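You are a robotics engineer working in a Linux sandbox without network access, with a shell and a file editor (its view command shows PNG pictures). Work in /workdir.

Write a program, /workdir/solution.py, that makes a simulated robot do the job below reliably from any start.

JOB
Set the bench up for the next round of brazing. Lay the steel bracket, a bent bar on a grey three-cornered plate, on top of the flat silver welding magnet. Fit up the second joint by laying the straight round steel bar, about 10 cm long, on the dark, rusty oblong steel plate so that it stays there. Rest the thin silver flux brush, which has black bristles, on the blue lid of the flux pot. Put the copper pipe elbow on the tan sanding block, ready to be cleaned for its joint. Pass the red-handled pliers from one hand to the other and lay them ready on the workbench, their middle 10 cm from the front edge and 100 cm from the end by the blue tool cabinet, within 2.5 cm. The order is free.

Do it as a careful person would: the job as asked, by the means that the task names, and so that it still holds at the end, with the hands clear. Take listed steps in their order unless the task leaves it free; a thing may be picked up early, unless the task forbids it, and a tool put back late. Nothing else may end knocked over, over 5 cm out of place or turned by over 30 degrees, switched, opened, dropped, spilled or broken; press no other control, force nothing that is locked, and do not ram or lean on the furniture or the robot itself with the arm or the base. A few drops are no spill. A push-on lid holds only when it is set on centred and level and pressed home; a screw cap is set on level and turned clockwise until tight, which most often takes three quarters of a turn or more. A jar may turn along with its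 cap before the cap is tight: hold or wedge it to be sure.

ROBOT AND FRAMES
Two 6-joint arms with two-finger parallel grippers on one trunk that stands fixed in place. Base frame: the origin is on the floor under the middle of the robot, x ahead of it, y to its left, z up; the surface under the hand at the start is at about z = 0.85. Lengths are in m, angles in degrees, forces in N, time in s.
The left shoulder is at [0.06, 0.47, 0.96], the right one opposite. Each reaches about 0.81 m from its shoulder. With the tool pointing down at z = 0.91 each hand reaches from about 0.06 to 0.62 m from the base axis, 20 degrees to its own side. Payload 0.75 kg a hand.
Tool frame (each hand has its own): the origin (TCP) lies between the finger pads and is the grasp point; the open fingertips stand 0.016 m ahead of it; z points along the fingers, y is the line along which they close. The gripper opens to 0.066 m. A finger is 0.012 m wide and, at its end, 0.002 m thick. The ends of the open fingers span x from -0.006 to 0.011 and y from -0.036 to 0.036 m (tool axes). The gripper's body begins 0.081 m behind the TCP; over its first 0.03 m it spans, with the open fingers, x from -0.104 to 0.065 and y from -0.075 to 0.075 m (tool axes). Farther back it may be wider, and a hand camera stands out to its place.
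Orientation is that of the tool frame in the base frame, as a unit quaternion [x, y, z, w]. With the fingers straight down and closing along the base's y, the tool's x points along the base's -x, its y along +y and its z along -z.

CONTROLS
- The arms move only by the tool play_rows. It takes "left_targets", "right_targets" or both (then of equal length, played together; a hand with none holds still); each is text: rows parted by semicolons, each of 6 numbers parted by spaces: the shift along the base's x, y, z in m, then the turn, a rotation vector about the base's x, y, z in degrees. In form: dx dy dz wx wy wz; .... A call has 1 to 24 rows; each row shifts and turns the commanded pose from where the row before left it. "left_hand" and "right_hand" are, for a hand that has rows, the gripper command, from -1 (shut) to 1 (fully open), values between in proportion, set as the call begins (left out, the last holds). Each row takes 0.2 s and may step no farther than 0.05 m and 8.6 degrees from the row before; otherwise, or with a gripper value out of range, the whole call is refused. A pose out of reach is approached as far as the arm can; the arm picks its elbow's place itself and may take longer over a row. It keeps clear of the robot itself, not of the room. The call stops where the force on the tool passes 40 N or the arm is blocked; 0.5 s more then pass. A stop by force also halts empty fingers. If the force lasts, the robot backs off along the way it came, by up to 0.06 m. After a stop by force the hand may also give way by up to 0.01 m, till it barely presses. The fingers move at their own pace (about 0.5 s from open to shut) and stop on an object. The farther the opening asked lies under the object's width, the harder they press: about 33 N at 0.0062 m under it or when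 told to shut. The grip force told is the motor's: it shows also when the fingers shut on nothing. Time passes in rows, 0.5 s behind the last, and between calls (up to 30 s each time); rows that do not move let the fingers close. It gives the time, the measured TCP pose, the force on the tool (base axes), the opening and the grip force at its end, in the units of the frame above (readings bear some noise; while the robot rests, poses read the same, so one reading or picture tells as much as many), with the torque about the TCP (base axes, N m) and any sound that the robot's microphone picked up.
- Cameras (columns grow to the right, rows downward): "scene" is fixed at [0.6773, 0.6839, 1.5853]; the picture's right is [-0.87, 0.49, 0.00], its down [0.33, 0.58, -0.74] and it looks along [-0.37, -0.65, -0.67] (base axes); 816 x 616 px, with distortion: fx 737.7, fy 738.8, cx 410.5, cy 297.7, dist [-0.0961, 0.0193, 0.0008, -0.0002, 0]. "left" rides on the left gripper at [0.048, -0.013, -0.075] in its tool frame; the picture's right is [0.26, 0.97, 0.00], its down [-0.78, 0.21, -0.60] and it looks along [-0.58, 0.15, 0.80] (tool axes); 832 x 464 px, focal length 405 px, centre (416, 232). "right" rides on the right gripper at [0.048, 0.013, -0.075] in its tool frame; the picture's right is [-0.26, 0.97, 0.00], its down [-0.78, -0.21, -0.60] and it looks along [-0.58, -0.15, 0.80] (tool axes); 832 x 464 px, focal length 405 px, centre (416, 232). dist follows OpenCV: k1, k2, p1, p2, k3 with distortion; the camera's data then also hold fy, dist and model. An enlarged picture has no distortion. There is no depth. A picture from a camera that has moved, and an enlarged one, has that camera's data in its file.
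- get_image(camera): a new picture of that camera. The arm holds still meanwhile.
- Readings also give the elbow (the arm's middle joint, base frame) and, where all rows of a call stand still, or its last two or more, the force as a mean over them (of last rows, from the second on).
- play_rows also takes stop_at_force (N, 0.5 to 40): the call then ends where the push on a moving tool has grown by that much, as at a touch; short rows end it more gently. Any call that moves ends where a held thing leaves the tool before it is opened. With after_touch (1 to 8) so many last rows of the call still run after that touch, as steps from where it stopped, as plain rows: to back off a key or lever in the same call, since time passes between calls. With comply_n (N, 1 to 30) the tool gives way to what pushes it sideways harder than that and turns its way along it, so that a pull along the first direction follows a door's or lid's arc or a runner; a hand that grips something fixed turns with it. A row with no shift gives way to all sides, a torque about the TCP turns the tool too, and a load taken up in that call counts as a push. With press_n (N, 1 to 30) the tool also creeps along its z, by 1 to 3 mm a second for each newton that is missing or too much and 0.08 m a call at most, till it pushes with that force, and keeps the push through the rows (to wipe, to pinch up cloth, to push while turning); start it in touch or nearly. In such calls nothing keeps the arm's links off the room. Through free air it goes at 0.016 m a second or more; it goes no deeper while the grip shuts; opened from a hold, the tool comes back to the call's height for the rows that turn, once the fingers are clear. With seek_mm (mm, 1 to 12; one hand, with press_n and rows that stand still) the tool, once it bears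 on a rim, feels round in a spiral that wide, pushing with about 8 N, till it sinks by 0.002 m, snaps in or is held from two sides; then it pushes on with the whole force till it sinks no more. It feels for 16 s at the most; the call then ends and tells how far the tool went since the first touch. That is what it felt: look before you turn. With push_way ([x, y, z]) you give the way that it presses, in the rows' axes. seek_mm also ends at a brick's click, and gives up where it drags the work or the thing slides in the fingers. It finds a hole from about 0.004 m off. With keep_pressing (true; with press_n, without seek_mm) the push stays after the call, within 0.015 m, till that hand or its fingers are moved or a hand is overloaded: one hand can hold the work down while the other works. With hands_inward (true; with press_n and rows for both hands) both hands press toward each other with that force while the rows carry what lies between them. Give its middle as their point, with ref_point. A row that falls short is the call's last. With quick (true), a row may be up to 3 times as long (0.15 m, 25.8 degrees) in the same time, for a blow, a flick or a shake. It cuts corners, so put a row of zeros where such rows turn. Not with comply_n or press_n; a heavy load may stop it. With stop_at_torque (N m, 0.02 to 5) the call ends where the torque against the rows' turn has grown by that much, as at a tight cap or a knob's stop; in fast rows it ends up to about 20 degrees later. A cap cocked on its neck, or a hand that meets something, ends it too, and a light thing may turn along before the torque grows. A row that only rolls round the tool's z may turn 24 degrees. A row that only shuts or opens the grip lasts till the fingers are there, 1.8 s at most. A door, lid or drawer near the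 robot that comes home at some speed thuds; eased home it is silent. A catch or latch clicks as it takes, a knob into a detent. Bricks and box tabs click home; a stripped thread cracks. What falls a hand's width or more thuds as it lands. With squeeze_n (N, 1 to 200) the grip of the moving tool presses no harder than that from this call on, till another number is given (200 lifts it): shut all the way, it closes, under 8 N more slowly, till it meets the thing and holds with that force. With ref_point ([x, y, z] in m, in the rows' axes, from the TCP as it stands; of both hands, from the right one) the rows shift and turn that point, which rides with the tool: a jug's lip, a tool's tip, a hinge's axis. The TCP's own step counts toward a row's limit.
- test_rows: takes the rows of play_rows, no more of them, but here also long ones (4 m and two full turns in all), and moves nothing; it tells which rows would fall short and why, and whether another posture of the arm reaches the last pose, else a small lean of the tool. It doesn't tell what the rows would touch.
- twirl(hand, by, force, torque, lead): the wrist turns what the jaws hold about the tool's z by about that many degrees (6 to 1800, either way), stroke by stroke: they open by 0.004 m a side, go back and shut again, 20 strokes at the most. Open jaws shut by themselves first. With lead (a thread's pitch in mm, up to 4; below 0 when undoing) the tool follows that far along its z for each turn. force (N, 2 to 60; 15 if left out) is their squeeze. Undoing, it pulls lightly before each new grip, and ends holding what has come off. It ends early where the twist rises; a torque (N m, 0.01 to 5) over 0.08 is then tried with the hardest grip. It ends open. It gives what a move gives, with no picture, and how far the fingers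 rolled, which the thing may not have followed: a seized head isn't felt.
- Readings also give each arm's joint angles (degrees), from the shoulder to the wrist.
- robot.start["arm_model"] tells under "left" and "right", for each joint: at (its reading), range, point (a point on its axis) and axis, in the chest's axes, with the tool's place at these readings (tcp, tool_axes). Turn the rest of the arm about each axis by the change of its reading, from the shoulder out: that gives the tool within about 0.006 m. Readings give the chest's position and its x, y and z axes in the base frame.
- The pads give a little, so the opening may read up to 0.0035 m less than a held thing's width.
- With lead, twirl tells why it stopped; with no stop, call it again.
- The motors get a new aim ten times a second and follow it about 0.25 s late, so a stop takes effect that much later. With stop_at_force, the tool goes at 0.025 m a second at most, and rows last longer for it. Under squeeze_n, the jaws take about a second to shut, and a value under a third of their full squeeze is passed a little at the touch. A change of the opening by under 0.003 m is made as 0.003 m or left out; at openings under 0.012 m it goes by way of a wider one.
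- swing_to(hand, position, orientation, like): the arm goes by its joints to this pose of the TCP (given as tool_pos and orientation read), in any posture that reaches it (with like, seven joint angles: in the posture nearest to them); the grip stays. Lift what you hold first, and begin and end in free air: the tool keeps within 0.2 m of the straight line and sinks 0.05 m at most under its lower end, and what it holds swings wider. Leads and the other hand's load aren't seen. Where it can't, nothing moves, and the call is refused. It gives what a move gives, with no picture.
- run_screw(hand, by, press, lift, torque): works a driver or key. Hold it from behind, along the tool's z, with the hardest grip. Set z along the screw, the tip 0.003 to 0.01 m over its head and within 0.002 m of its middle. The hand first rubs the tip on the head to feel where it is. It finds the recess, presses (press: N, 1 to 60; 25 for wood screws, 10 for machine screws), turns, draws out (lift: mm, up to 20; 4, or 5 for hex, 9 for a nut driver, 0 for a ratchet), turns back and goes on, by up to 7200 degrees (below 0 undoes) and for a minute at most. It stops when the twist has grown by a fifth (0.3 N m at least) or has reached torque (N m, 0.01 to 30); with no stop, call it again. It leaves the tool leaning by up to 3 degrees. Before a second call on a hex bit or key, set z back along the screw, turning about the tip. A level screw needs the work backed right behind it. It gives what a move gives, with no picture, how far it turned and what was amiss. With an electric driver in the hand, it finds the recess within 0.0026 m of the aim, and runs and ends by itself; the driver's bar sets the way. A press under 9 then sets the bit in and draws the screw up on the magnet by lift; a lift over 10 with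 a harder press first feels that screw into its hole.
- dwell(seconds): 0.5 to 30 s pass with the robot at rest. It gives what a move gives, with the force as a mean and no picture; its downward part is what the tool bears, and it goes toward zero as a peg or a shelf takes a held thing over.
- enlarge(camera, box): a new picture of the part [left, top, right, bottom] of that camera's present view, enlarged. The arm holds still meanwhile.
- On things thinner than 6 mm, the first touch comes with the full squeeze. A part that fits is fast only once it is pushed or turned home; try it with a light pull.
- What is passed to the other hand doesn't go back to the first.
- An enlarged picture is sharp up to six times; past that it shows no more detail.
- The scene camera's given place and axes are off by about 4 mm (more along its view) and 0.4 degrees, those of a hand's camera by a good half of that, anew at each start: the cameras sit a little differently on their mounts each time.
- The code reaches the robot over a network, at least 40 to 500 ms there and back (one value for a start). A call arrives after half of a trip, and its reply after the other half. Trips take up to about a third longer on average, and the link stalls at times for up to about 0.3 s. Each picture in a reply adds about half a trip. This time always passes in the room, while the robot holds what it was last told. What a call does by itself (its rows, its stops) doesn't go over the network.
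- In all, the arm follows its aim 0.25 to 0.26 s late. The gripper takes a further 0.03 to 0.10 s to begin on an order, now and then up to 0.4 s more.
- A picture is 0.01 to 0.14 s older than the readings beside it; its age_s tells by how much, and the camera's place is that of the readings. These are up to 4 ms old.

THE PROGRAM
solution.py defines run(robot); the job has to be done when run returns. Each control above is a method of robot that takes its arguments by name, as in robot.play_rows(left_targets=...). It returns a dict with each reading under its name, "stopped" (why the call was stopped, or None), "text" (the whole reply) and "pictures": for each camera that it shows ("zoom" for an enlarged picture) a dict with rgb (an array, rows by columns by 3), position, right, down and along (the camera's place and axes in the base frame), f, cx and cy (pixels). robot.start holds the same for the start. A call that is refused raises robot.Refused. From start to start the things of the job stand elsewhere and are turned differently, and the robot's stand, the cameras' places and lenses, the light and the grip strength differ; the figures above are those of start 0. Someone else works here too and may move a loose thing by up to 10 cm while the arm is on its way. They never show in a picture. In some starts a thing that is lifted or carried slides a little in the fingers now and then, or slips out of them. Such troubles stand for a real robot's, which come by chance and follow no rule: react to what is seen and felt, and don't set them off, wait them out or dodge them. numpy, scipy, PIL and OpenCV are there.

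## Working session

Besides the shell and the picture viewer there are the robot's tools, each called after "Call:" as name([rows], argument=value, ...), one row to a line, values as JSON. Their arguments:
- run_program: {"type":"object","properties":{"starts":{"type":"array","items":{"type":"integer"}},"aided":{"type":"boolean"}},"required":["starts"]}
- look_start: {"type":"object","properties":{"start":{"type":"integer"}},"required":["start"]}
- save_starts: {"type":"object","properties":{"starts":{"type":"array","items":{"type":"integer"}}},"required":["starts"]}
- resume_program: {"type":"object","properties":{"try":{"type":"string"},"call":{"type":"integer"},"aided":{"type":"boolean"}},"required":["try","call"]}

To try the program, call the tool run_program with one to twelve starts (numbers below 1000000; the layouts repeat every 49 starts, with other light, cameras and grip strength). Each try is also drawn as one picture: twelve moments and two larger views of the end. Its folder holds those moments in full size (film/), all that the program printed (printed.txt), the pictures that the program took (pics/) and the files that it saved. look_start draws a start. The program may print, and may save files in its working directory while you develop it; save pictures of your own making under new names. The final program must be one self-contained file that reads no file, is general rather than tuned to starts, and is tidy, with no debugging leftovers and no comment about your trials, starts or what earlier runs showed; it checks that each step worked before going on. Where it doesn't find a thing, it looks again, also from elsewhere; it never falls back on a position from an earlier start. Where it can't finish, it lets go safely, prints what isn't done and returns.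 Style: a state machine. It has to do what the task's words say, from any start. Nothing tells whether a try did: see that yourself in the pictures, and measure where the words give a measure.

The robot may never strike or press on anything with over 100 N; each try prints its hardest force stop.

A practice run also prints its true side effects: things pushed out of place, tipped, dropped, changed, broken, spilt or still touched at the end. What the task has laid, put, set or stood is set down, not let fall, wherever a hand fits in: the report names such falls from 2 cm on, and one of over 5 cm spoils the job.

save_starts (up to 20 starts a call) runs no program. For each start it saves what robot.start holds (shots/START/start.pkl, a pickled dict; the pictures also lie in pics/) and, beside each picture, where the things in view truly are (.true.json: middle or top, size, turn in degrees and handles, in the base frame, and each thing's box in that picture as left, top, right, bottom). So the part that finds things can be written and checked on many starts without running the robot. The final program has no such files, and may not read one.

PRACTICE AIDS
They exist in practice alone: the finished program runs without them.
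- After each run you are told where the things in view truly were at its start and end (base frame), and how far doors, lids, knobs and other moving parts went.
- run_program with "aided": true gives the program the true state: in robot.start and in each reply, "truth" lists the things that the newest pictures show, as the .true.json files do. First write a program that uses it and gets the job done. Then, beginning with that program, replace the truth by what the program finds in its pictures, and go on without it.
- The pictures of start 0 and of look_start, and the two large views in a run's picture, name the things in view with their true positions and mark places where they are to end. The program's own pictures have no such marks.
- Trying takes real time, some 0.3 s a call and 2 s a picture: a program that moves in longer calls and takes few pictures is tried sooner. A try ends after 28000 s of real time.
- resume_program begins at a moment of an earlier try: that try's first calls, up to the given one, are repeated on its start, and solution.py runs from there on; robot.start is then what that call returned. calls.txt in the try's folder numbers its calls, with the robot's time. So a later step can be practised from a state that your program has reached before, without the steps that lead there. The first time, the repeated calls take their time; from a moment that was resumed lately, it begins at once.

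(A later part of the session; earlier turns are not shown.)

Call:
run_program(starts=[121,122,123,124,125,127,128,129,130,131], aided=true)

```text
start 121: the program ran to its end; ended at 668 s after 311 calls; force stops 0; side effects: none; picture: runs/037_start121/film.png
truly, at the start (base frame, m): brazed steel bracket middle [0.415, -0.092, 0.855], turned -4.0 degrees; welding magnet top top [0.544, -0.06, 0.871], turned -120.0 degrees; round steel bar middle [0.315, 0.345, 0.853], turned -137.0 degrees; rusty steel plate middle [0.477, 0.259, 0.851], turned -72.0 degrees; flux brush middle [0.43, 0.161, 0.854], turned 172.0 degrees; flux pot lid middle [0.484, 0.1, 0.893], turned -90.0 degrees; copper elbow middle [0.591, 0.36, 0.862], turned -17.0 degrees; sanding block middle [0.614, 0.1, 0.865], turned 0.0 degrees; pliers middle [0.452, -0.216, 0.858], turned 0.0 degrees; workbench top top [0.6, 0.0, 0.85], turned -90.0 degrees; flux pot middle [0.484, 0.1, 0.873], turned -90.0 degrees; welding magnet middle [0.548, -0.063, 0.861], turned -90.0 degrees
truly, at the end (base frame, m): brazed steel bracket middle [0.53, -0.061, 0.876], turned -104.0 degrees; welding magnet top top [0.544, -0.06, 0.871], turned -120.0 degrees; round steel bar middle [0.477, 0.26, 0.856], turned -112.0 degrees; rusty steel plate middle [0.477, 0.259, 0.851], turned -72.0 degrees; flux brush middle [0.484, 0.103, 0.903], turned 142.0 degrees; flux pot lid middle [0.485, 0.099, 0.893], turned -90.0 degrees; copper elbow middle [0.622, 0.105, 0.892], turned -29.0 degrees; sanding block middle [0.615, 0.1, 0.865], turned 0.0 degrees; pliers middle [0.31, -0.103, 0.858], turned 98.0 degrees; workbench top top [0.6, 0.0, 0.85], turned -90.0 degrees
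truly, parts that move: gas knob turns from 0 (shut) to 180 (open) degrees: 0 at the start, 0 to 0 on the way, 0 at the end
pick: the bracket is not where it was
The bench is set up.
goal [ 0.32   -0.1056  0.85  ] calls 311

start 122: the program ran to its end; ended at 413 s after 246 calls; force stops 0; side effects: none; picture: runs/037_start122/film.png
truly, at the start (base frame, m): brazed steel bracket middle [0.353, -0.088, 0.855], turned -178.0 degrees; welding magnet top top [0.51, -0.06, 0.871], turned -120.0 degrees; round steel bar middle [0.313, 0.332, 0.853], turned -127.0 degrees; rusty steel plate middle [0.41, 0.23, 0.851], turned -103.0 degrees; flux brush middle [0.302, 0.062, 0.854], turned -106.0 degrees; flux pot lid middle [0.45, 0.1, 0.893], turned -90.0 degrees; copper elbow middle [0.548, 0.326, 0.862], turned -86.0 degrees; sanding block middle [0.58, 0.1, 0.865], turned 0.0 degrees; pliers middle [0.574, -0.318, 0.858], turned 0.0 degrees; workbench top top [0.6, 0.0, 0.85], turned -90.0 degrees; flux pot middle [0.45, 0.1, 0.873], turned -90.0 degrees; welding magnet middle [0.514, -0.063, 0.861], turned -90.0 degrees; short bar offcut middle [0.665, 0.165, 0.853], turned -28.0 degrees; steel strip middle [0.687, 0.29, 0.915], turned -96.0 degrees; steel strip middle [0.685, 0.385, 0.915], turned -85.0 degrees; fire brick middle [0.71, 0.34, 0.882], turned -86.0 degrees
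truly, at the end (base frame, m): brazed steel bracket middle [0.506, -0.055, 0.876], turned -155.0 degrees; welding magnet top top [0.51, -0.06, 0.871], turned -120.0 degrees; round steel bar middle [0.41, 0.23, 0.856], turned -134.0 degrees; rusty steel plate middle [0.41, 0.23, 0.851], turned -103.0 degrees; flux brush middle [0.452, 0.095, 0.903], turned -103.0 degrees; flux pot lid middle [0.451, 0.099, 0.893], turned -90.0 degrees; copper elbow middle [0.583, 0.099, 0.892], turned -40.0 degrees; sanding block middle [0.581, 0.099, 0.865], turned 0.0 degrees; pliers middle [0.308, -0.102, 0.858], turned 71.0 degrees; workbench top top [0.6, 0.0, 0.85], turned -90.0 degrees; flux pot middle [0.451, 0.099, 0.873], turned -90.0 degrees
truly, parts that move: gas knob turns from 0 (shut) to 180 (open) degrees: 0 at the start, 0 to 0 on the way, 0 at the end; igniter button slides from 0 (shut) to 6 (open) mm: -0 at the start, -0 to -0 on the way, -0 at the end
The bench is set up.
goal [ 0.309  -0.0919  0.85  ] calls 246

start 123: the program ran to its end; ended at 546 s after 242 calls; force stops 0; side effects: none; picture: runs/037_start123/film.png
truly, at the start (base frame, m): brazed steel bracket middle [0.308, -0.105, 0.855], turned 59.0 degrees; welding magnet top top [0.534, -0.11, 0.871], turned -120.0 degrees; round steel bar middle [0.328, 0.264, 0.853], turned 114.0 degrees; rusty steel plate middle [0.426, 0.357, 0.851], turned -34.0 degrees; flux brush middle [0.308, 0.01, 0.854], turned -5.0 degrees; flux pot lid middle [0.474, 0.05, 0.893], turned -90.0 degrees; copper elbow middle [0.547, 0.306, 0.862], turned -153.0 degrees; sanding block middle [0.588, 0.038, 0.865], turned -10.0 degrees; pliers middle [0.525, -0.289, 0.858], turned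 0.0 degrees; workbench top top [0.65, -0.05, 0.85], turned -90.0 degrees; flux pot middle [0.474, 0.05, 0.873], turned -90.0 degrees; welding magnet middle [0.538, -0.113, 0.861], turned -90.0 degrees
truly, at the end (base frame, m): brazed steel bracket middle [0.52, -0.117, 0.876], turned -104.0 degrees; welding magnet top top [0.534, -0.11, 0.871], turned -120.0 degrees; round steel bar middle [0.424, 0.356, 0.856], turned 116.0 degrees; rusty steel plate middle [0.426, 0.357, 0.851], turned -34.0 degrees; flux brush middle [0.474, 0.043, 0.903], turned -53.0 degrees; flux pot lid middle [0.476, 0.048, 0.893], turned -90.0 degrees; copper elbow middle [0.591, 0.032, 0.892], turned 121.0 degrees; sanding block middle [0.589, 0.037, 0.865], turned -10.0 degrees; pliers middle [0.35, -0.154, 0.858], turned 110.0 degrees; workbench top top [0.65, -0.05, 0.85], turned -90.0 degrees
truly, parts that move: gas knob turns from 0 (shut) to 180 (open) degrees: 0 at the start, 0 to 0 on the way, 0 at the end
The bench is set up.
goal [ 0.352  -0.1494  0.85  ] calls 242

start 124: the program ran to its end; ended at 596 s after 322 calls; force stops 0; side effects: none; picture: runs/037_start124/film.png
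truly, at the start (base frame, m): brazed steel bracket middle [0.308, -0.273, 0.855], turned -22.0 degrees; welding magnet top top [0.491, -0.16, 0.871], turned -120.0 degrees; round steel bar middle [0.291, 0.281, 0.853], turned -87.0 degrees; rusty steel plate middle [0.337, 0.134, 0.851], turned -17.0 degrees; flux brush middle [0.277, 0.03, 0.854], turned 23.0 degrees; flux pot lid middle [0.431, 0.0, 0.893], turned -90.0 degrees; copper elbow middle [0.487, 0.212, 0.862], turned -62.0 degrees; sanding block middle [0.547, -0.007, 0.865], turned -50.0 degrees; pliers middle [0.552, -0.384, 0.858], turned 0.0 degrees; workbench top top [0.6, -0.1, 0.85], turned -90.0 degrees; welding magnet middle [0.495, -0.163, 0.861], turned -90.0 degrees; flux pot middle [0.431, 0.0, 0.873], turned -90.0 degrees; steel strip middle [0.668, 0.19, 0.915], turned -96.0 degrees; short bar offcut middle [0.646, 0.065, 0.853], turned -28.0 degrees; steel strip middle [0.666, 0.285, 0.915], turned -85.0 degrees; fire brick middle [0.691, 0.24, 0.882], turned -86.0 degrees
truly, at the end (base frame, m): brazed steel bracket middle [0.492, -0.163, 0.876], turned -76.0 degrees; welding magnet top top [0.491, -0.16, 0.871], turned -120.0 degrees; round steel bar middle [0.338, 0.135, 0.856], turned -58.0 degrees; rusty steel plate middle [0.337, 0.134, 0.851], turned -17.0 degrees; flux brush middle [0.434, 0.002, 0.903], turned 32.0 degrees; flux pot lid middle [0.432, 0.002, 0.893], turned -90.0 degrees; copper elbow middle [0.556, -0.013, 0.892], turned -54.0 degrees; sanding block middle [0.548, -0.008, 0.865], turned -50.0 degrees; pliers middle [0.302, -0.194, 0.858], turned 90.0 degrees; workbench top top [0.6, -0.1, 0.85], turned -90.0 degrees; welding magnet middle [0.495, -0.163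, 0.861], turned -90.0 degrees; flux pot middle [0.432, 0.002, 0.873], turned -90.0 degrees
truly, parts that move: gas knob turns from 0 (shut) to 180 (open) degrees: 0 at the start, 0 to 0 on the way, 0 at the end; igniter button slides from 0 (shut) to 6 (open) mm: -0 at the start, -0 to -0 on the way, -0 at the end
pick: the bracket is not where it was
hand_over: the right arm stopped: stopped in row 3 (left hand): the held thing left the tool; the commanded pose is now the measured one
The bench is set up.
goal [ 0.293  -0.1894  0.85  ] calls 322

start 125: the program ran to its end; ended at 610 s after 263 calls; force stops 0; side effects: none; picture: runs/037_start125/film.png
truly, at the start (base frame, m): brazed steel bracket middle [0.432, -0.133, 0.855], turned 174.0 degrees; welding magnet top top [0.622, -0.06, 0.871], turned -120.0 degrees; round steel bar middle [0.503, 0.187, 0.853], turned 96.0 degrees; rusty steel plate middle [0.549, 0.376, 0.851], turned 112.0 degrees; flux brush middle [0.436, -0.001, 0.854], turned -48.0 degrees; flux pot lid middle [0.562, 0.1, 0.893], turned -90.0 degrees; copper elbow middle [0.603, 0.198, 0.862], turned -84.0 degrees; sanding block middle [0.692, 0.1, 0.865], turned 0.0 degrees; pliers middle [0.674, -0.248, 0.858], turned 0.0 degrees; workbench top top [0.6, 0.0, 0.85], turned -90.0 degrees; flux pot middle [0.562, 0.1, 0.873], turned -90.0 degrees; welding magnet middle [0.626, -0.063, 0.861], turned -90.0 degrees
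truly, at the end (base frame, m): brazed steel bracket middle [0.606, -0.061, 0.876], turned -125.0 degrees; welding magnet top top [0.622, -0.06, 0.871], turned -120.0 degrees; round steel bar middle [0.548, 0.374, 0.856], turned 82.0 degrees; rusty steel plate middle [0.549, 0.376, 0.851], turned 112.0 degrees; flux brush middle [0.563, 0.101, 0.903], turned -40.0 degrees; flux pot lid middle [0.564, 0.098, 0.893], turned -90.0 degrees; copper elbow middle [0.696, 0.102, 0.892], turned -38.0 degrees; sanding block middle [0.692, 0.1, 0.865], turned 0.0 degrees; pliers middle [0.307, -0.101, 0.858], turned 70.0 degrees; workbench top top [0.6, 0.0, 0.85], turned -90.0 degrees
truly, parts that move: gas knob turns from 0 (shut) to 180 (open) degrees: 0 at the start, 0 to 0 on the way, 0 at the end; igniter button slides from 0 (shut) to 6 (open) mm: -0 at the start, -0 to -0 on the way, -0 at the end
The bench is set up.
goal [ 0.3    -0.1046  0.85  ] calls 263

start 127: the program ran to its end; ended at 444 s after 256 calls; force stops 0; side effects: none; picture: runs/037_start127/film.png
truly, at the start (base frame, m): brazed steel bracket middle [0.286, -0.176, 0.855], turned -55.0 degrees; welding magnet top top [0.44, -0.201, 0.871], turned -120.0 degrees; round steel bar middle [0.325, 0.15, 0.853], turned -74.0 degrees; rusty steel plate middle [0.409, 0.211, 0.851], turned 15.0 degrees; flux brush middle [0.251, -0.005, 0.854], turned 79.0 degrees; flux pot lid middle [0.38, -0.041, 0.893], turned -90.0 degrees; copper elbow middle [0.515, 0.109, 0.862], turned -63.0 degrees; sanding block middle [0.488, -0.042, 0.865], turned 62.0 degrees; pliers middle [0.447, -0.479, 0.858], turned 0.0 degrees; workbench top top [0.6, -0.1, 0.85], turned -90.0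 degrees; flux pot middle [0.38, -0.041, 0.873], turned -90.0 degrees; steel strip middle [0.617, 0.149, 0.915], turned -96.0 degrees; welding magnet middle [0.444, -0.204, 0.861], turned -90.0 degrees; short bar offcut middle [0.595, 0.024, 0.853], turned -28.0 degrees; steel strip middle [0.615, 0.244, 0.915], turned -85.0 degrees; fire brick middle [0.64, 0.199, 0.882], turned -86.0 degrees
truly, at the end (base frame, m): brazed steel bracket middle [0.444, -0.204, 0.876], turned 15.0 degrees; welding magnet top top [0.44, -0.201, 0.871], turned -120.0 degrees; round steel bar middle [0.409, 0.21, 0.856], turned -25.0 degrees; rusty steel plate middle [0.409, 0.211, 0.851], turned 15.0 degrees; flux brush middle [0.382, -0.038, 0.903], turned 75.0 degrees; flux pot lid middle [0.381, -0.04, 0.893], turned -90.0 degrees; copper elbow middle [0.494, -0.042, 0.892], turned -67.0 degrees; sanding block middle [0.489, -0.044, 0.865], turned 62.0 degrees; pliers middle [0.299, -0.208, 0.858], turned -49.0 degrees; workbench top top [0.6, -0.1, 0.85], turned -90.0 degrees; welding magnet middle [0.444, -0.204, 0.861], turned -90.0 degrees; flux pot middle [0.381, -0.04, 0.873], turned -90.0 degrees
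truly, parts that move: gas knob turns from 0 (shut) to 180 (open) degrees: 0 at the start, 0 to 0 on the way, 0 at the end; igniter button slides from 0 (shut) to 6 (open) mm: -0 at the start, -0 to -0 on the way, -0 at the end
pick: the bracket is not where it was
The bench is set up.
goal [ 0.287  -0.2071  0.85  ] calls 256

start 128: the program ran to its end; ended at 673 s after 354 calls; force stops 0; side effects: none; picture: runs/037_start128/film.png
truly, at the start (base frame, m): brazed steel bracket middle [0.323, -0.163, 0.855], turned 27.0 degrees; welding magnet top top [0.562, -0.16, 0.871], turned -120.0 degrees; round steel bar middle [0.364, 0.186, 0.853], turned -18.0 degrees; rusty steel plate middle [0.494, 0.176, 0.851], turned -97.0 degrees; flux brush middle [0.29, 0.003, 0.854], turned 73.0 degrees; flux pot lid middle [0.502, 0.0, 0.893], turned -90.0 degrees; copper elbow middle [0.623, 0.227, 0.862], turned 84.0 degrees; sanding block middle [0.609, -0.036, 0.865], turned -178.0 degrees; pliers middle [0.628, -0.282, 0.858], turned 0.0 degrees; workbench top top [0.65, -0.1, 0.85], turned -90.0 degrees; flux pot middle [0.502, 0.0, 0.873], turned -90.0 degrees; welding magnet middle [0.566, -0.163, 0.861], turned -90.0 degrees; steel strip middle [0.739, 0.19, 0.915], turned -96.0 degrees; short bar offcut middle [0.717, 0.065, 0.853], turned -28.0 degrees; steel strip middle [0.737, 0.285, 0.915], turned -85.0 degrees
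truly, at the end (base frame, m): brazed steel bracket middle [0.56, -0.159, 0.876], turned -156.0 degrees; welding magnet top top [0.562, -0.16, 0.871], turned -120.0 degrees; round steel bar middle [0.493, 0.175, 0.856], turned -57.0 degrees; rusty steel plate middle [0.494, 0.176, 0.851], turned -97.0 degrees; flux brush middle [0.507, -0.004, 0.903], turned 115.0 degrees; flux pot lid middle [0.503, -0.001, 0.893], turned -90.0 degrees; copper elbow middle [0.613, -0.044, 0.892], turned 144.0 degrees; sanding block middle [0.61, -0.036, 0.865], turned -178.0 degrees; pliers middle [0.355, -0.213, 0.858], turned -61.0 degrees; workbench top top [0.65, -0.1, 0.85], turned -90.0 degrees
truly, parts that move: gas knob turns from 0 (shut) to 180 (open) degrees: 0 at the start, 0 to 0 on the way, 0 at the end; igniter button slides from 0 (shut) to 6 (open) mm: -0 at the start, -0 to -0 on the way, -0 at the end
The bench is set up.
goal [ 0.355  -0.2001  0.85  ] calls 354

start 129: the program ran to its end; ended at 622 s after 322 calls; force stops 0; side effects: none; picture: runs/037_start129/film.png
truly, at the start (base frame, m): brazed steel bracket middle [0.375, -0.151, 0.855], turned 23.0 degrees; welding magnet top top [0.594, -0.06, 0.871], turned -120.0 degrees; round steel bar middle [0.357, 0.251, 0.853], turned 4.0 degrees; rusty steel plate middle [0.51, 0.377, 0.851], turned -34.0 degrees; flux brush middle [0.3, 0.18, 0.854], turned -172.0 degrees; flux pot lid middle [0.534, 0.1, 0.893], turned -90.0 degrees; copper elbow middle [0.636, 0.25, 0.862], turned 34.0 degrees; sanding block middle [0.664, 0.1, 0.865], turned 0.0 degrees; pliers middle [0.693, -0.212, 0.858], turned 0.0 degrees; workbench top top [0.6, 0.0, 0.85], turned -90.0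 degrees; flux pot middle [0.534, 0.1, 0.873], turned -90.0 degrees; welding magnet middle [0.598, -0.063, 0.861], turned -90.0 degrees
truly, at the end (base frame, m): brazed steel bracket middle [0.595, -0.063, 0.876], turned -146.0 degrees; welding magnet top top [0.594, -0.06, 0.871], turned -120.0 degrees; round steel bar middle [0.513, 0.378, 0.856], turned 6.0 degrees; rusty steel plate middle [0.51, 0.377, 0.851], turned -34.0 degrees; flux brush middle [0.532, 0.103, 0.903], turned 144.0 degrees; flux pot lid middle [0.536, 0.098, 0.893], turned -90.0 degrees; copper elbow middle [0.668, 0.1, 0.892], turned 56.0 degrees; sanding block middle [0.665, 0.099, 0.865], turned 0.0 degrees; pliers middle [0.305, -0.097, 0.858], turned 70.0 degrees; workbench top top [0.6, 0.0, 0.85], turned -90.0 degrees
truly, parts that move: gas knob turns from 0 (shut) to 180 (open) degrees: 0 at the start, 0 to 0 on the way, 0 at the end
pick: the copper elbow is not where it was
The bench is set up.
goal [ 0.302  -0.0824  0.85  ] calls 322

start 130: the program ran to its end; ended at 530 s after 281 calls; force stops 0; side effects: none; picture: runs/037_start130/film.png
truly, at the start (base frame, m): brazed steel bracket middle [0.35, -0.258, 0.855], turned 166.0 degrees; welding magnet top top [0.502, -0.21, 0.871], turned -120.0 degrees; round steel bar middle [0.232, 0.151, 0.853], turned -116.0 degrees; rusty steel plate middle [0.347, 0.138, 0.851], turned -180.0 degrees; flux brush middle [0.296, -0.035, 0.854], turned 31.0 degrees; flux pot lid middle [0.442, -0.05, 0.893], turned -90.0 degrees; copper elbow middle [0.508, 0.04, 0.862], turned -126.0 degrees; sanding block middle [0.538, -0.074, 0.865], turned 95.0 degrees; pliers middle [0.393, -0.497, 0.858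], turned 0.0 degrees; workbench top top [0.6, -0.15, 0.85], turned -90.0 degrees; flux pot middle [0.442, -0.05, 0.873], turned -90.0 degrees; welding magnet middle [0.506, -0.213, 0.861], turned -90.0 degrees; short bar offcut middle [0.657, 0.015, 0.853], turned -28.0 degrees; steel strip middle [0.679, 0.14, 0.915], turned -96.0 degrees; steel strip middle [0.677, 0.235, 0.915], turned -85.0 degrees; fire brick middle [0.702, 0.19, 0.882], turned -86.0 degrees
truly, at the end (base frame, m): brazed steel bracket middle [0.501, -0.204, 0.876], turned 134.0 degrees; welding magnet top top [0.502, -0.21, 0.871], turned -120.0 degrees; round steel bar middle [0.346, 0.135, 0.856], turned -140.0 degrees; rusty steel plate middle [0.347, 0.138, 0.851], turned -180.0 degrees; flux brush middle [0.443, -0.045, 0.903], turned 73.0 degrees; flux pot lid middle [0.442, -0.05, 0.893], turned -90.0 degrees; copper elbow middle [0.54, -0.074, 0.893], turned 35.0 degrees; sanding block middle [0.541, -0.073, 0.865], turned 95.0 degrees; pliers middle [0.302, -0.255, 0.858], turned -60.0 degrees; workbench top top [0.6, -0.15, 0.85], turned -90.0 degrees; welding magnet middle [0.506, -0.213, 0.861], turned -90.0 degrees; flux pot middle [0.442, -0.05, 0.873], turned -90.0 degrees
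truly, parts that move: vice jaw slides from 0 (shut) to 80 (open) mm: 0 at the start, 0 to 0 on the way, 0 at the end; vice screw bar turns from 0 (shut) to 200 (open) degrees: 0 at the start, 0 to 0 on the way, 0 at the end; gas knob turns from 0 (shut) to 180 (open) degrees: 0 at the start, 0 to 0 on the way, 0 at the end
The bench is set up.
goal [ 0.305  -0.2448  0.85  ] calls 281

start 131: the program ran to its end; ended at 394 s after 249 calls; force stops 0; side effects: none; picture: runs/037_start131/film.png
truly, at the start (base frame, m): brazed steel bracket middle [0.257, -0.102, 0.855], turned -7.0 degrees; welding magnet top top [0.44, -0.072, 0.871], turned -120.0 degrees; round steel bar middle [0.356, 0.223, 0.853], turned 17.0 degrees; rusty steel plate middle [0.441, 0.338, 0.851], turned 53.0 degrees; flux brush middle [0.275, 0.064, 0.854], turned 105.0 degrees; flux pot lid middle [0.38, 0.088, 0.893], turned -90.0 degrees; copper elbow middle [0.449, 0.234, 0.862], turned -73.0 degrees; sanding block middle [0.534, 0.063, 0.865], turned 164.0 degrees; pliers middle [0.317, -0.307, 0.858], turned 0.0 degrees; workbench top top [0.6, -0.1, 0.85], turned -90.0 degrees; flux pot middle [0.38, 0.088, 0.873], turned -90.0 degrees; welding magnet middle [0.444, -0.075, 0.861], turned -90.0 degrees; short bar offcut middle [0.595, 0.153, 0.853], turned -28.0 degrees; steel strip middle [0.617, 0.278, 0.915], turned -96.0 degrees; steel strip middle [0.615, 0.373, 0.915], turned -85.0 degrees; fire brick middle [0.64, 0.328, 0.882], turned -86.0 degrees
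truly, at the end (base frame, m): brazed steel bracket middle [0.438, -0.075, 0.876], turned -75.0 degrees; welding magnet top top [0.44, -0.072, 0.871], turned -120.0 degrees; round steel bar middle [0.444, 0.338, 0.856], turned 23.0 degrees; rusty steel plate middle [0.441, 0.338, 0.851], turned 53.0 degrees; flux brush middle [0.379, 0.092, 0.903], turned 104.0 degrees; flux pot lid middle [0.38, 0.088, 0.893], turned -90.0 degrees; copper elbow middle [0.536, 0.062, 0.892], turned -67.0 degrees; sanding block middle [0.535, 0.062, 0.865], turned 164.0 degrees; pliers middle [0.304, -0.206, 0.858], turned -49.0 degrees; workbench top top [0.6, -0.1, 0.85], turned -90.0 degrees; flux pot middle [0.38, 0.088, 0.873], turned -90.0 degrees; welding magnet middle [0.444, -0.075, 0.861], turned -90.0 degrees
truly, parts that move: gas knob turns from 0 (shut) to 180 (open) degrees: 0 at the start, 0 to 0 on the way, 0 at the end
The bench is set up.
goal [ 0.308  -0.1984  0.85  ] calls 249
```

```bash
cd /workdir; ls; cat build.sh; wc -l src/*.py solution.py
```

```text
backup_final_026.py
backup_src_030
build.sh
cache
maps
pics
runs
shots
solution.py
src
start0
tools
view
#!/bin/sh
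# build.sh [dev]: joins the parts into solution.py
cd /workdir; cat src/p1_vision.py src/p2_motion.py src/p3_plan.py src/p4_job.py > solution.py
[ "$1" = dev ] && cat src/dev.py >> solution.py
cat src/p1_vision.py src/p2_motion.py src/p3_plan.py src/p4_job.py > tools/sol.py
python3 -c "import ast;ast.parse(open('/workdir/solution.py').read())"; wc -l solution.py
     9 src/dev.py
    52 src/exp_grips.py
   654 src/p1_vision.py
   407 src/p2_motion.py
   357 src/p3_plan.py
   528 src/p4_job.py
  1955 solution.py
  3962 total
```

```bash
cd /workdir; ./build.sh; awk 'length>120' solution.py | wc -l; grep -n "open(\|pickle\|truth\|imwrite\|import " solution.py; sed -n 1,330p solution.py
```

```text
1946 solution.py
0
8:import itertools
9:from collections import Counter
10:from dataclasses import dataclass, field
12:import cv2
13:import numpy as np
14:from scipy.spatial import cKDTree
15:from scipy.spatial.transform import Rotation
"""Sets a brazing bench up with two arms.

The fixed camera gives a map of the bench as seen from above, in which the things are found by
their outlines and colours. The hand cameras are matched to the wood grain of that map, which
tells where the hands truly are. A state machine then surveys, plans, picks, passes, lays down
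and checks each thing, and does again what has not worked.
"""
import itertools
from collections import Counter
from dataclasses import dataclass, field

import cv2
import numpy as np
from scipy.spatial import cKDTree
from scipy.spatial.transform import Rotation

MM = 0.001
BENCH_Z = 0.85
UP = np.array([0.0, 0.0, 1.0])
STAR = np.array([(np.cos(angle), np.sin(angle), 0.0) for angle in np.radians(np.arange(0, 360, 45))])
MAP_AREA = (0.10, 1.00, -0.76, 1.00)        # x from, x to, y from, y to
WORK_AREA = (0.16, 0.82, -0.62, 0.56)


# ---------------------------------------------------------------------------------------------
# Geometry. A pose is a 4 x 4 matrix; a twist is a shift and a rotation vector in base axes.

def spin(axis, degrees):
    return Rotation.from_euler(axis, degrees, degrees=True).as_matrix()


def frame(position=(0.0, 0.0, 0.0), axes=np.eye(3)):
    pose = np.eye(4)
    pose[:3, :3], pose[:3, 3] = axes, position
    return pose


def lying(x, y, z, yaw):
    return frame((x, y, z), spin("z", yaw))


def yaw_of(pose):
    return np.degrees(np.arctan2(pose[1, 0], pose[0, 0]))


def wrap(degrees, period=360.0):
    return (degrees + period / 2) % period - period / 2


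def unit(vectors):
    return vectors / np.maximum(np.linalg.norm(vectors, axis=-1, keepdims=True), 1e-9)


def carry(pose, points):
    return np.asarray(points) @ pose[:3, :3].T + pose[:3, 3]


def shifted(pose, shift):
    return frame(pose[:3, 3] + shift, pose[:3, :3])


def nudged(pose, twist, pivot=None):
    """The pose turned about the pivot (its own origin if none is given) and shifted."""
    pivot = pose[:3, 3] if pivot is None else pivot
    turn = Rotation.from_rotvec(twist[3:]).as_matrix()
    return frame(pivot + turn @ (pose[:3, 3] - pivot) + twist[:3], turn @ pose[:3, :3])


def twist_between(start, end):
    turn = Rotation.from_matrix(end[:3, :3] @ start[:3, :3].T).as_rotvec()
    return np.r_[end[:3, 3] - start[:3, 3], turn]


def distance_between(start, end):
    """The length of a move, with a turn counted as the way of a point 0.1 m from its axis."""
    return np.linalg.norm(twist_between(start, end) * np.repeat([1, 0.1], 3))


def around(point, radius):
    return point[0] - radius, point[0] + radius, point[1] - radius, point[1] + radius


def ramp(value, zero, one):
    return np.clip((value - zero) / (one - zero), 0.0, 1.0)


# ---------------------------------------------------------------------------------------------
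# Pictures. A tone is (lightness, redness, yellowness): log colours, less those of the bench.

def colour_match(tone, colour):
    """How well tones fit a named colour, from 0 to 1."""
    light, red, yellow = np.moveaxis(tone, -1, 0)
    warm = red + yellow
    if colour == "steel":
        return ramp(warm, -0.11, -0.22) * ramp(warm, -0.72, -0.60) * ramp(light, -0.95, -0.65)
    if colour == "dull":
        return ramp(warm, -0.12, -0.25) * ramp(warm, -0.76, -0.64) * ramp(light, 0.45, 0.15)
    if colour == "pale":
        return ramp(warm, -0.02, -0.12) * ramp(light, 0.10, 0.28)
    if colour == "black":
        return ramp(light, -0.30, -0.55) * ramp(warm, 0.0, -0.12)
    if colour == "blue":
        return ramp(warm, -0.54, -0.66)
    if colour == "tan":
        return ramp(yellow, 0.07, 0.15) * ramp(red, 0.17, 0.08)
    if colour == "red":
        return ramp(red, 0.14, 0.28) * ramp(yellow, 0.17, 0.09)
    if colour == "copper":
        return np.maximum(ramp(warm, 0.08, 0.24) * ramp(red, -0.04, 0.08) * ramp(yellow, 0.02, 0.09),
                          0.7 * ramp(light, 0.35, 0.55) * ramp(warm, -0.3, -0.15))
    if colour == "orange":
        return ramp(red, 0.24, 0.38) * ramp(yellow, 0.06, 0.14)
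    return (ramp(np.abs(light + 0.05), 0.60, 0.50) * ramp(np.abs(red - 0.02), 0.20, 0.16)
            * ramp(np.abs(yellow - 0.03), 0.13, 0.10))


class View:
    """A picture as tones, with the pixels that show the room and the camera's pose and lens."""

    def __init__(self, tone, seen, pose, lens, distortion=None):
        self.tone, self.seen, self.pose = tone, seen, pose
        self.lens, self.distortion = lens, distortion

    @classmethod
    def of(cls, picture, blur):
        logs = np.log(cv2.GaussianBlur(picture["rgb"].astype(np.float32), (0, 0), blur) + 4)
        tone = np.dstack([logs[..., 1], logs[..., 0] - logs[..., 1], logs[..., 1] - logs[..., 2]])
        few = tone[::3, ::3].reshape(-1, 3)
        wood = ((few > (4.1, 0.09, 0.03)) & (few < (5.5, 0.38, 0.24))).all(1)
        tone -= np.median(few[wood], 0) if wood.mean() > 0.02 else np.float32([4.85, 0.25, 0.11])
        axes = np.array([picture["right"], picture["down"], picture["along"]]).T
        pose = frame(picture["position"], Rotation.from_matrix(axes).as_matrix())
        lens = picture["f"], picture.get("fy", picture["f"]), picture["cx"], picture["cy"]
        return cls(tone, np.ones(tone.shape[:2], np.float32), pose, lens, picture.get("dist"))

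    @property
    def position(self):
        return self.pose[:3, 3]

    def at(self, pose):
        return View(self.tone, self.seen, pose, self.lens, self.distortion)

    def project(self, points):
        local = (points - self.position) @ self.pose[:3, :3]
        depth = np.maximum(local[..., 2], 1e-3)
        x, y = local[..., 0] / depth, local[..., 1] / depth
        if self.distortion is not None:
            k1, k2, p1, p2, k3 = self.distortion
            r2 = np.minimum(x * x + y * y, 1.5)
            gain = 1 + r2 * (k1 + r2 * (k2 + r2 * k3))
            x, y = (x * gain + 2 * p1 * x * y + p2 * (r2 + 2 * x * x),
                    y * gain + 2 * p2 * x * y + p1 * (r2 + 2 * y * y))
        fx, fy, cx, cy = self.lens
        return np.stack([fx * x + cx, fy * y + cy], -1).clip(-9999, 9999)

    def spot(self, pixels, z=BENCH_Z):
        """Where the rays through these pixels meet a level plane."""
        fx, fy, cx, cy = self.lens
        slopes = (np.asarray(pixels, float) - (cx, cy)) / (fx, fy)
        rays = np.concatenate([slopes, np.ones_like(slopes[..., :1])], -1) @ self.pose[:3, :3].T
        return self.position + rays * (z - self.position[2]) / np.minimum(rays[..., 2:], -0.05)

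    def sample(self, points):
        """The tones at a two-dimensional array of points, and whether they are seen."""
        pixels = self.project(points).astype(np.float32) - 0.5
        tone = cv2.remap(self.tone, pixels, None, cv2.INTER_LINEAR)
        return tone, cv2.remap(self.seen, pixels, None, cv2.INTER_LINEAR) > 0.99

    def points(self, z=BENCH_Z, band=np.s_[:]):
        rows, columns = (np.arange(count) + 0.5 for count in self.seen.shape)
        return self.spot(np.dstack(np.meshgrid(columns, rows[band])), z)

    def from_above(self, area, step, z=BENCH_Z):
        """The picture of a camera in the same place that looks straight down; rows run along x."""
        x, y, height = self.position - (area[0], area[2], z)
        size = round((area[1] - area[0]) / step), round((area[3] - area[2]) / step)
        pose = frame(self.position, [[0, 1, 0], [1, 0, 0], [0, 0, -1]])
        top = View(np.zeros((*size, 3), np.float32), np.zeros(size, np.float32), pose,
                   (height / step, height / step, y / step, x / step))
        top.paste(self, z)
        return top

    def without(self, solids, margin):
        """The view with the outlines of these convex sets of points struck out."""
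        hidden = np.zeros(self.seen.shape, np.uint8)
        for points in solids:
            ahead = (points - self.position) @ self.pose[:3, 2] > 0.004
            if ahead.sum() > 2:
                outline = cv2.convexHull(self.project(points[ahead]).round().astype(np.int32))
                cv2.fillConvexPoly(hidden, outline, 1)
        hidden = cv2.dilate(hidden, np.ones((2 * margin + 1,) * 2, np.uint8))
        return View(self.tone, self.seen * (hidden == 0), self.pose, self.lens, self.distortion)

    def wood(self):
        return (colour_match(self.tone, "wood") > 0.5) & (self.seen > 0)

    def match_exposure(self, other):
        """Shifts the tones so that the bare bench looks as in the other view. Tells whether it could."""
        rows, columns = np.indices(self.seen.shape)[:, ::6, ::6] + 0.5
        tone, seen = other.sample(self.spot(np.dstack([columns, rows])))
        both = seen & self.wood()[::6, ::6] & (colour_match(tone, "wood") > 0.5)
        if both.sum() > 300:
            self.tone = self.tone + np.median((tone - self.tone[::6, ::6])[both], 0)
        return both.sum() > 300

    def paste(self, other, z=BENCH_Z):
        """Takes over what another picture from the same place shows steeply enough."""
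        for first in range(0, len(self.seen), 100):
            band = np.s_[first:first + 100]
            points = self.points(z, band)
            tone, seen = other.sample(points)
            seen &= self.position[2] - z > 0.3 * np.linalg.norm(points - self.position, axis=-1)
            new = seen | (self.seen[band] == 0)
            self.tone[band][new], self.seen[band][new] = tone[new], seen[new]

    def edge(self, area, axis, outward):
        """Where the wood first ends in a long straight line on the way along x (0) or y (1), or None."""
        top = self.from_above(area, MM)
        glow, wood, seen = (np.moveaxis(np.float32(image), axis, 1)[:, ::outward].copy()
                            for image in (top.tone @ (1, 3, 0), top.wood(), top.seen))
        offsets = np.arange(-12, 13)[None]
        within, beyond = (offsets < 0) & (offsets > -5), offsets > 1
        drop = (cv2.filter2D(glow, -1, within / 4) - cv2.dilate(glow, np.uint8(beyond))).clip(0, 2)
        known = cv2.erode(seen, np.uint8(offsets > -5), borderValue=0)
        votes = known * cv2.filter2D(wood, -1, within / 4) * (ramp(drop, 0.05, 0.3) + drop / 20)
        shares = []
        for slope in np.radians(np.arange(-4, 4.1, 0.5)):
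            shear = np.float32([[1, slope, -slope * len(seen) / 2], [0, 1, 0]])
            total, count = (cv2.warpAffine(image, shear, seen.shape[::-1]).sum(0) for image in (votes, known))
            shares.append(total / np.maximum(count, 110))
        shares = np.max(shares, 0)
        if shares.max() <= 0.7:
            return None
        first = np.argmax(shares > max(0.7, shares.max() - 0.2))
        return area[2 * axis + (outward < 0)] + outward * (first + shares[first:first + 9].argmax()) * MM


@dataclass
class Fix:
    """A view at its true pose, how much of it agrees with the map, and the pose's covariance."""
    view: View
    area: float
    share: float
    spread: np.ndarray


class Grain:
    """The bench's wood grain, against which a hand camera finds its own pose."""

    STEPS = (2 * MM, 1 * MM)
    CELL = 16 * MM

    def __init__(self, top):
        self.levels = []
        for step in self.STEPS:
            pattern, known = self.pattern(top.from_above(MAP_AREA, step))
            slopes = [cv2.Sobel(pattern, -1, a, b, scale=1 / (8 * step)) for a, b in ((0, 1), (1, 0))]
            self.levels.append((pattern, slopes, known.astype(np.float32)))

    @staticmethod
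    def pattern(top):
        """The fine structure of lightness and redness, of even strength, and where it is known."""
        known = cv2.erode(top.wood().astype(np.uint8), np.ones((3, 3), np.uint8)) > 0
        weight = known.astype(np.float32)[..., None]

        def smooth(image, sigma):
            total = cv2.GaussianBlur(weight, (0, 0), sigma)[..., None]
            return cv2.GaussianBlur(image * weight, (0, 0), sigma) / (total + 1e-3)

        detail = (smooth(top.tone[..., :2], 1.0) - smooth(top.tone[..., :2], 5.5)) * weight
        usual = np.sqrt((detail ** 2).sum((0, 1)) / max(int(known.sum()), 1))
        strength = np.sqrt(smooth(detail ** 2, 9.0)) + 0.5 * usual + 1e-6
        return np.clip(detail / strength, -2, 2), known

    @staticmethod
    def area_seen(view):
        height = view.position[2] - BENCH_Z
        middle = view.spot((view.lens[2], 0.5 * view.lens[3])) - view.position
        middle *= min(1.0, 1.2 * height / np.hypot(*middle[:2]))
        return around(view.position + middle, np.clip(1.1 * height, 0.10, 0.20))

    def slide(self, view):
        """The level shift that fits the view best to the map, and how well it does."""
        step, reach = self.STEPS[0], 18
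        area = self.area_seen(view)
        pattern, _ = self.pattern(view.from_above(area, step))
        origin = np.float32([[1, 0, reach - (area[2] - MAP_AREA[2]) / step],
                             [0, 1, reach - (area[0] - MAP_AREA[0]) / step]])
        size = pattern.shape[1] + 2 * reach, pattern.shape[0] + 2 * reach
        fit = cv2.matchTemplate(cv2.warpAffine(self.levels[0][0], origin, size), pattern, cv2.TM_CCORR)
        row, column = np.unravel_index(fit.argmax(), fit.shape)
        return fit.max() / ((pattern ** 2).sum() + 500), np.array([row - reach, column - reach, 0]) * step

    def refine(self, view, level):
        """Gauss-Newton on the camera's pose."""
        step = self.STEPS[level]
        known_pattern, slopes, known = self.levels[level]
        top = view.from_above(self.area_seen(view), step)
        pattern, shown = self.pattern(top)
        shown &= np.indices(shown.shape).sum(0) % 2 == 0
        thinning = shown.sum() // 15000 + 1
        points, pattern = top.points()[shown][::thinning], pattern[shown][::thinning]
        if len(points) < 300:
            return Fix(view, 0.0, 0.0, None)
        cells = np.unique((points[:, :2] // self.CELL) @ (1000, 1), return_inverse=True)[1]
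        sights, pose = (points - view.position) @ view.pose[:3, :3], view.pose
        for _ in range(12):
            rays = sights @ pose[:3, :3].T
            rays *= (BENCH_Z - pose[2, 3]) / np.minimum(rays[:, 2:], -1e-3)
            pixels = ((pose[:2, 3] + rays[:, :2] - MAP_AREA[::2]) / step - 0.5)[None, :, ::-1]
            there, along_x, along_y, valid = (
                cv2.remap(image, pixels.astype(np.float32), None, cv2.INTER_LINEAR)[0]
                for image in (known_pattern, *slopes, known))
            valid = valid > 0.99
            cross, own, other = (np.bincount(cells, (a * b).sum(1) * valid)
                                 for a, b in ((pattern, there), (pattern, pattern), (there, there)))
            agreement = (cross / np.sqrt(own * other + 25))[cells]
            weight = valid * (0.05 + ramp(agreement, 0.2, 0.6))
            along_z = -(along_x * rays[:, :1] + along_y * rays[:, 1:2]) / rays[:, 2:]
            slope = np.stack([along_x, along_y, along_z], -1)
            jacobian = np.concatenate([slope, np.cross(rays[:, None], slope)], -1).reshape(-1, 6)
            weighted = jacobian.T * np.repeat(weight, 2)
            firmness = weighted @ jacobian + np.diag([1e6] * 3 + [4e4] * 3)
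            twist = np.linalg.solve(firmness, weighted @ (pattern - there).ravel())
            pose = nudged(pose, 1.4 * twist)
            if np.abs(twist[:3]).max() < 0.03 * step:
                break
        good = (valid & (agreement > 0.6)).sum()
        return Fix(view.at(pose), good * 2 * thinning * step ** 2, good / max(valid.sum(), 1),
                   100 * np.linalg.inv(firmness))
```

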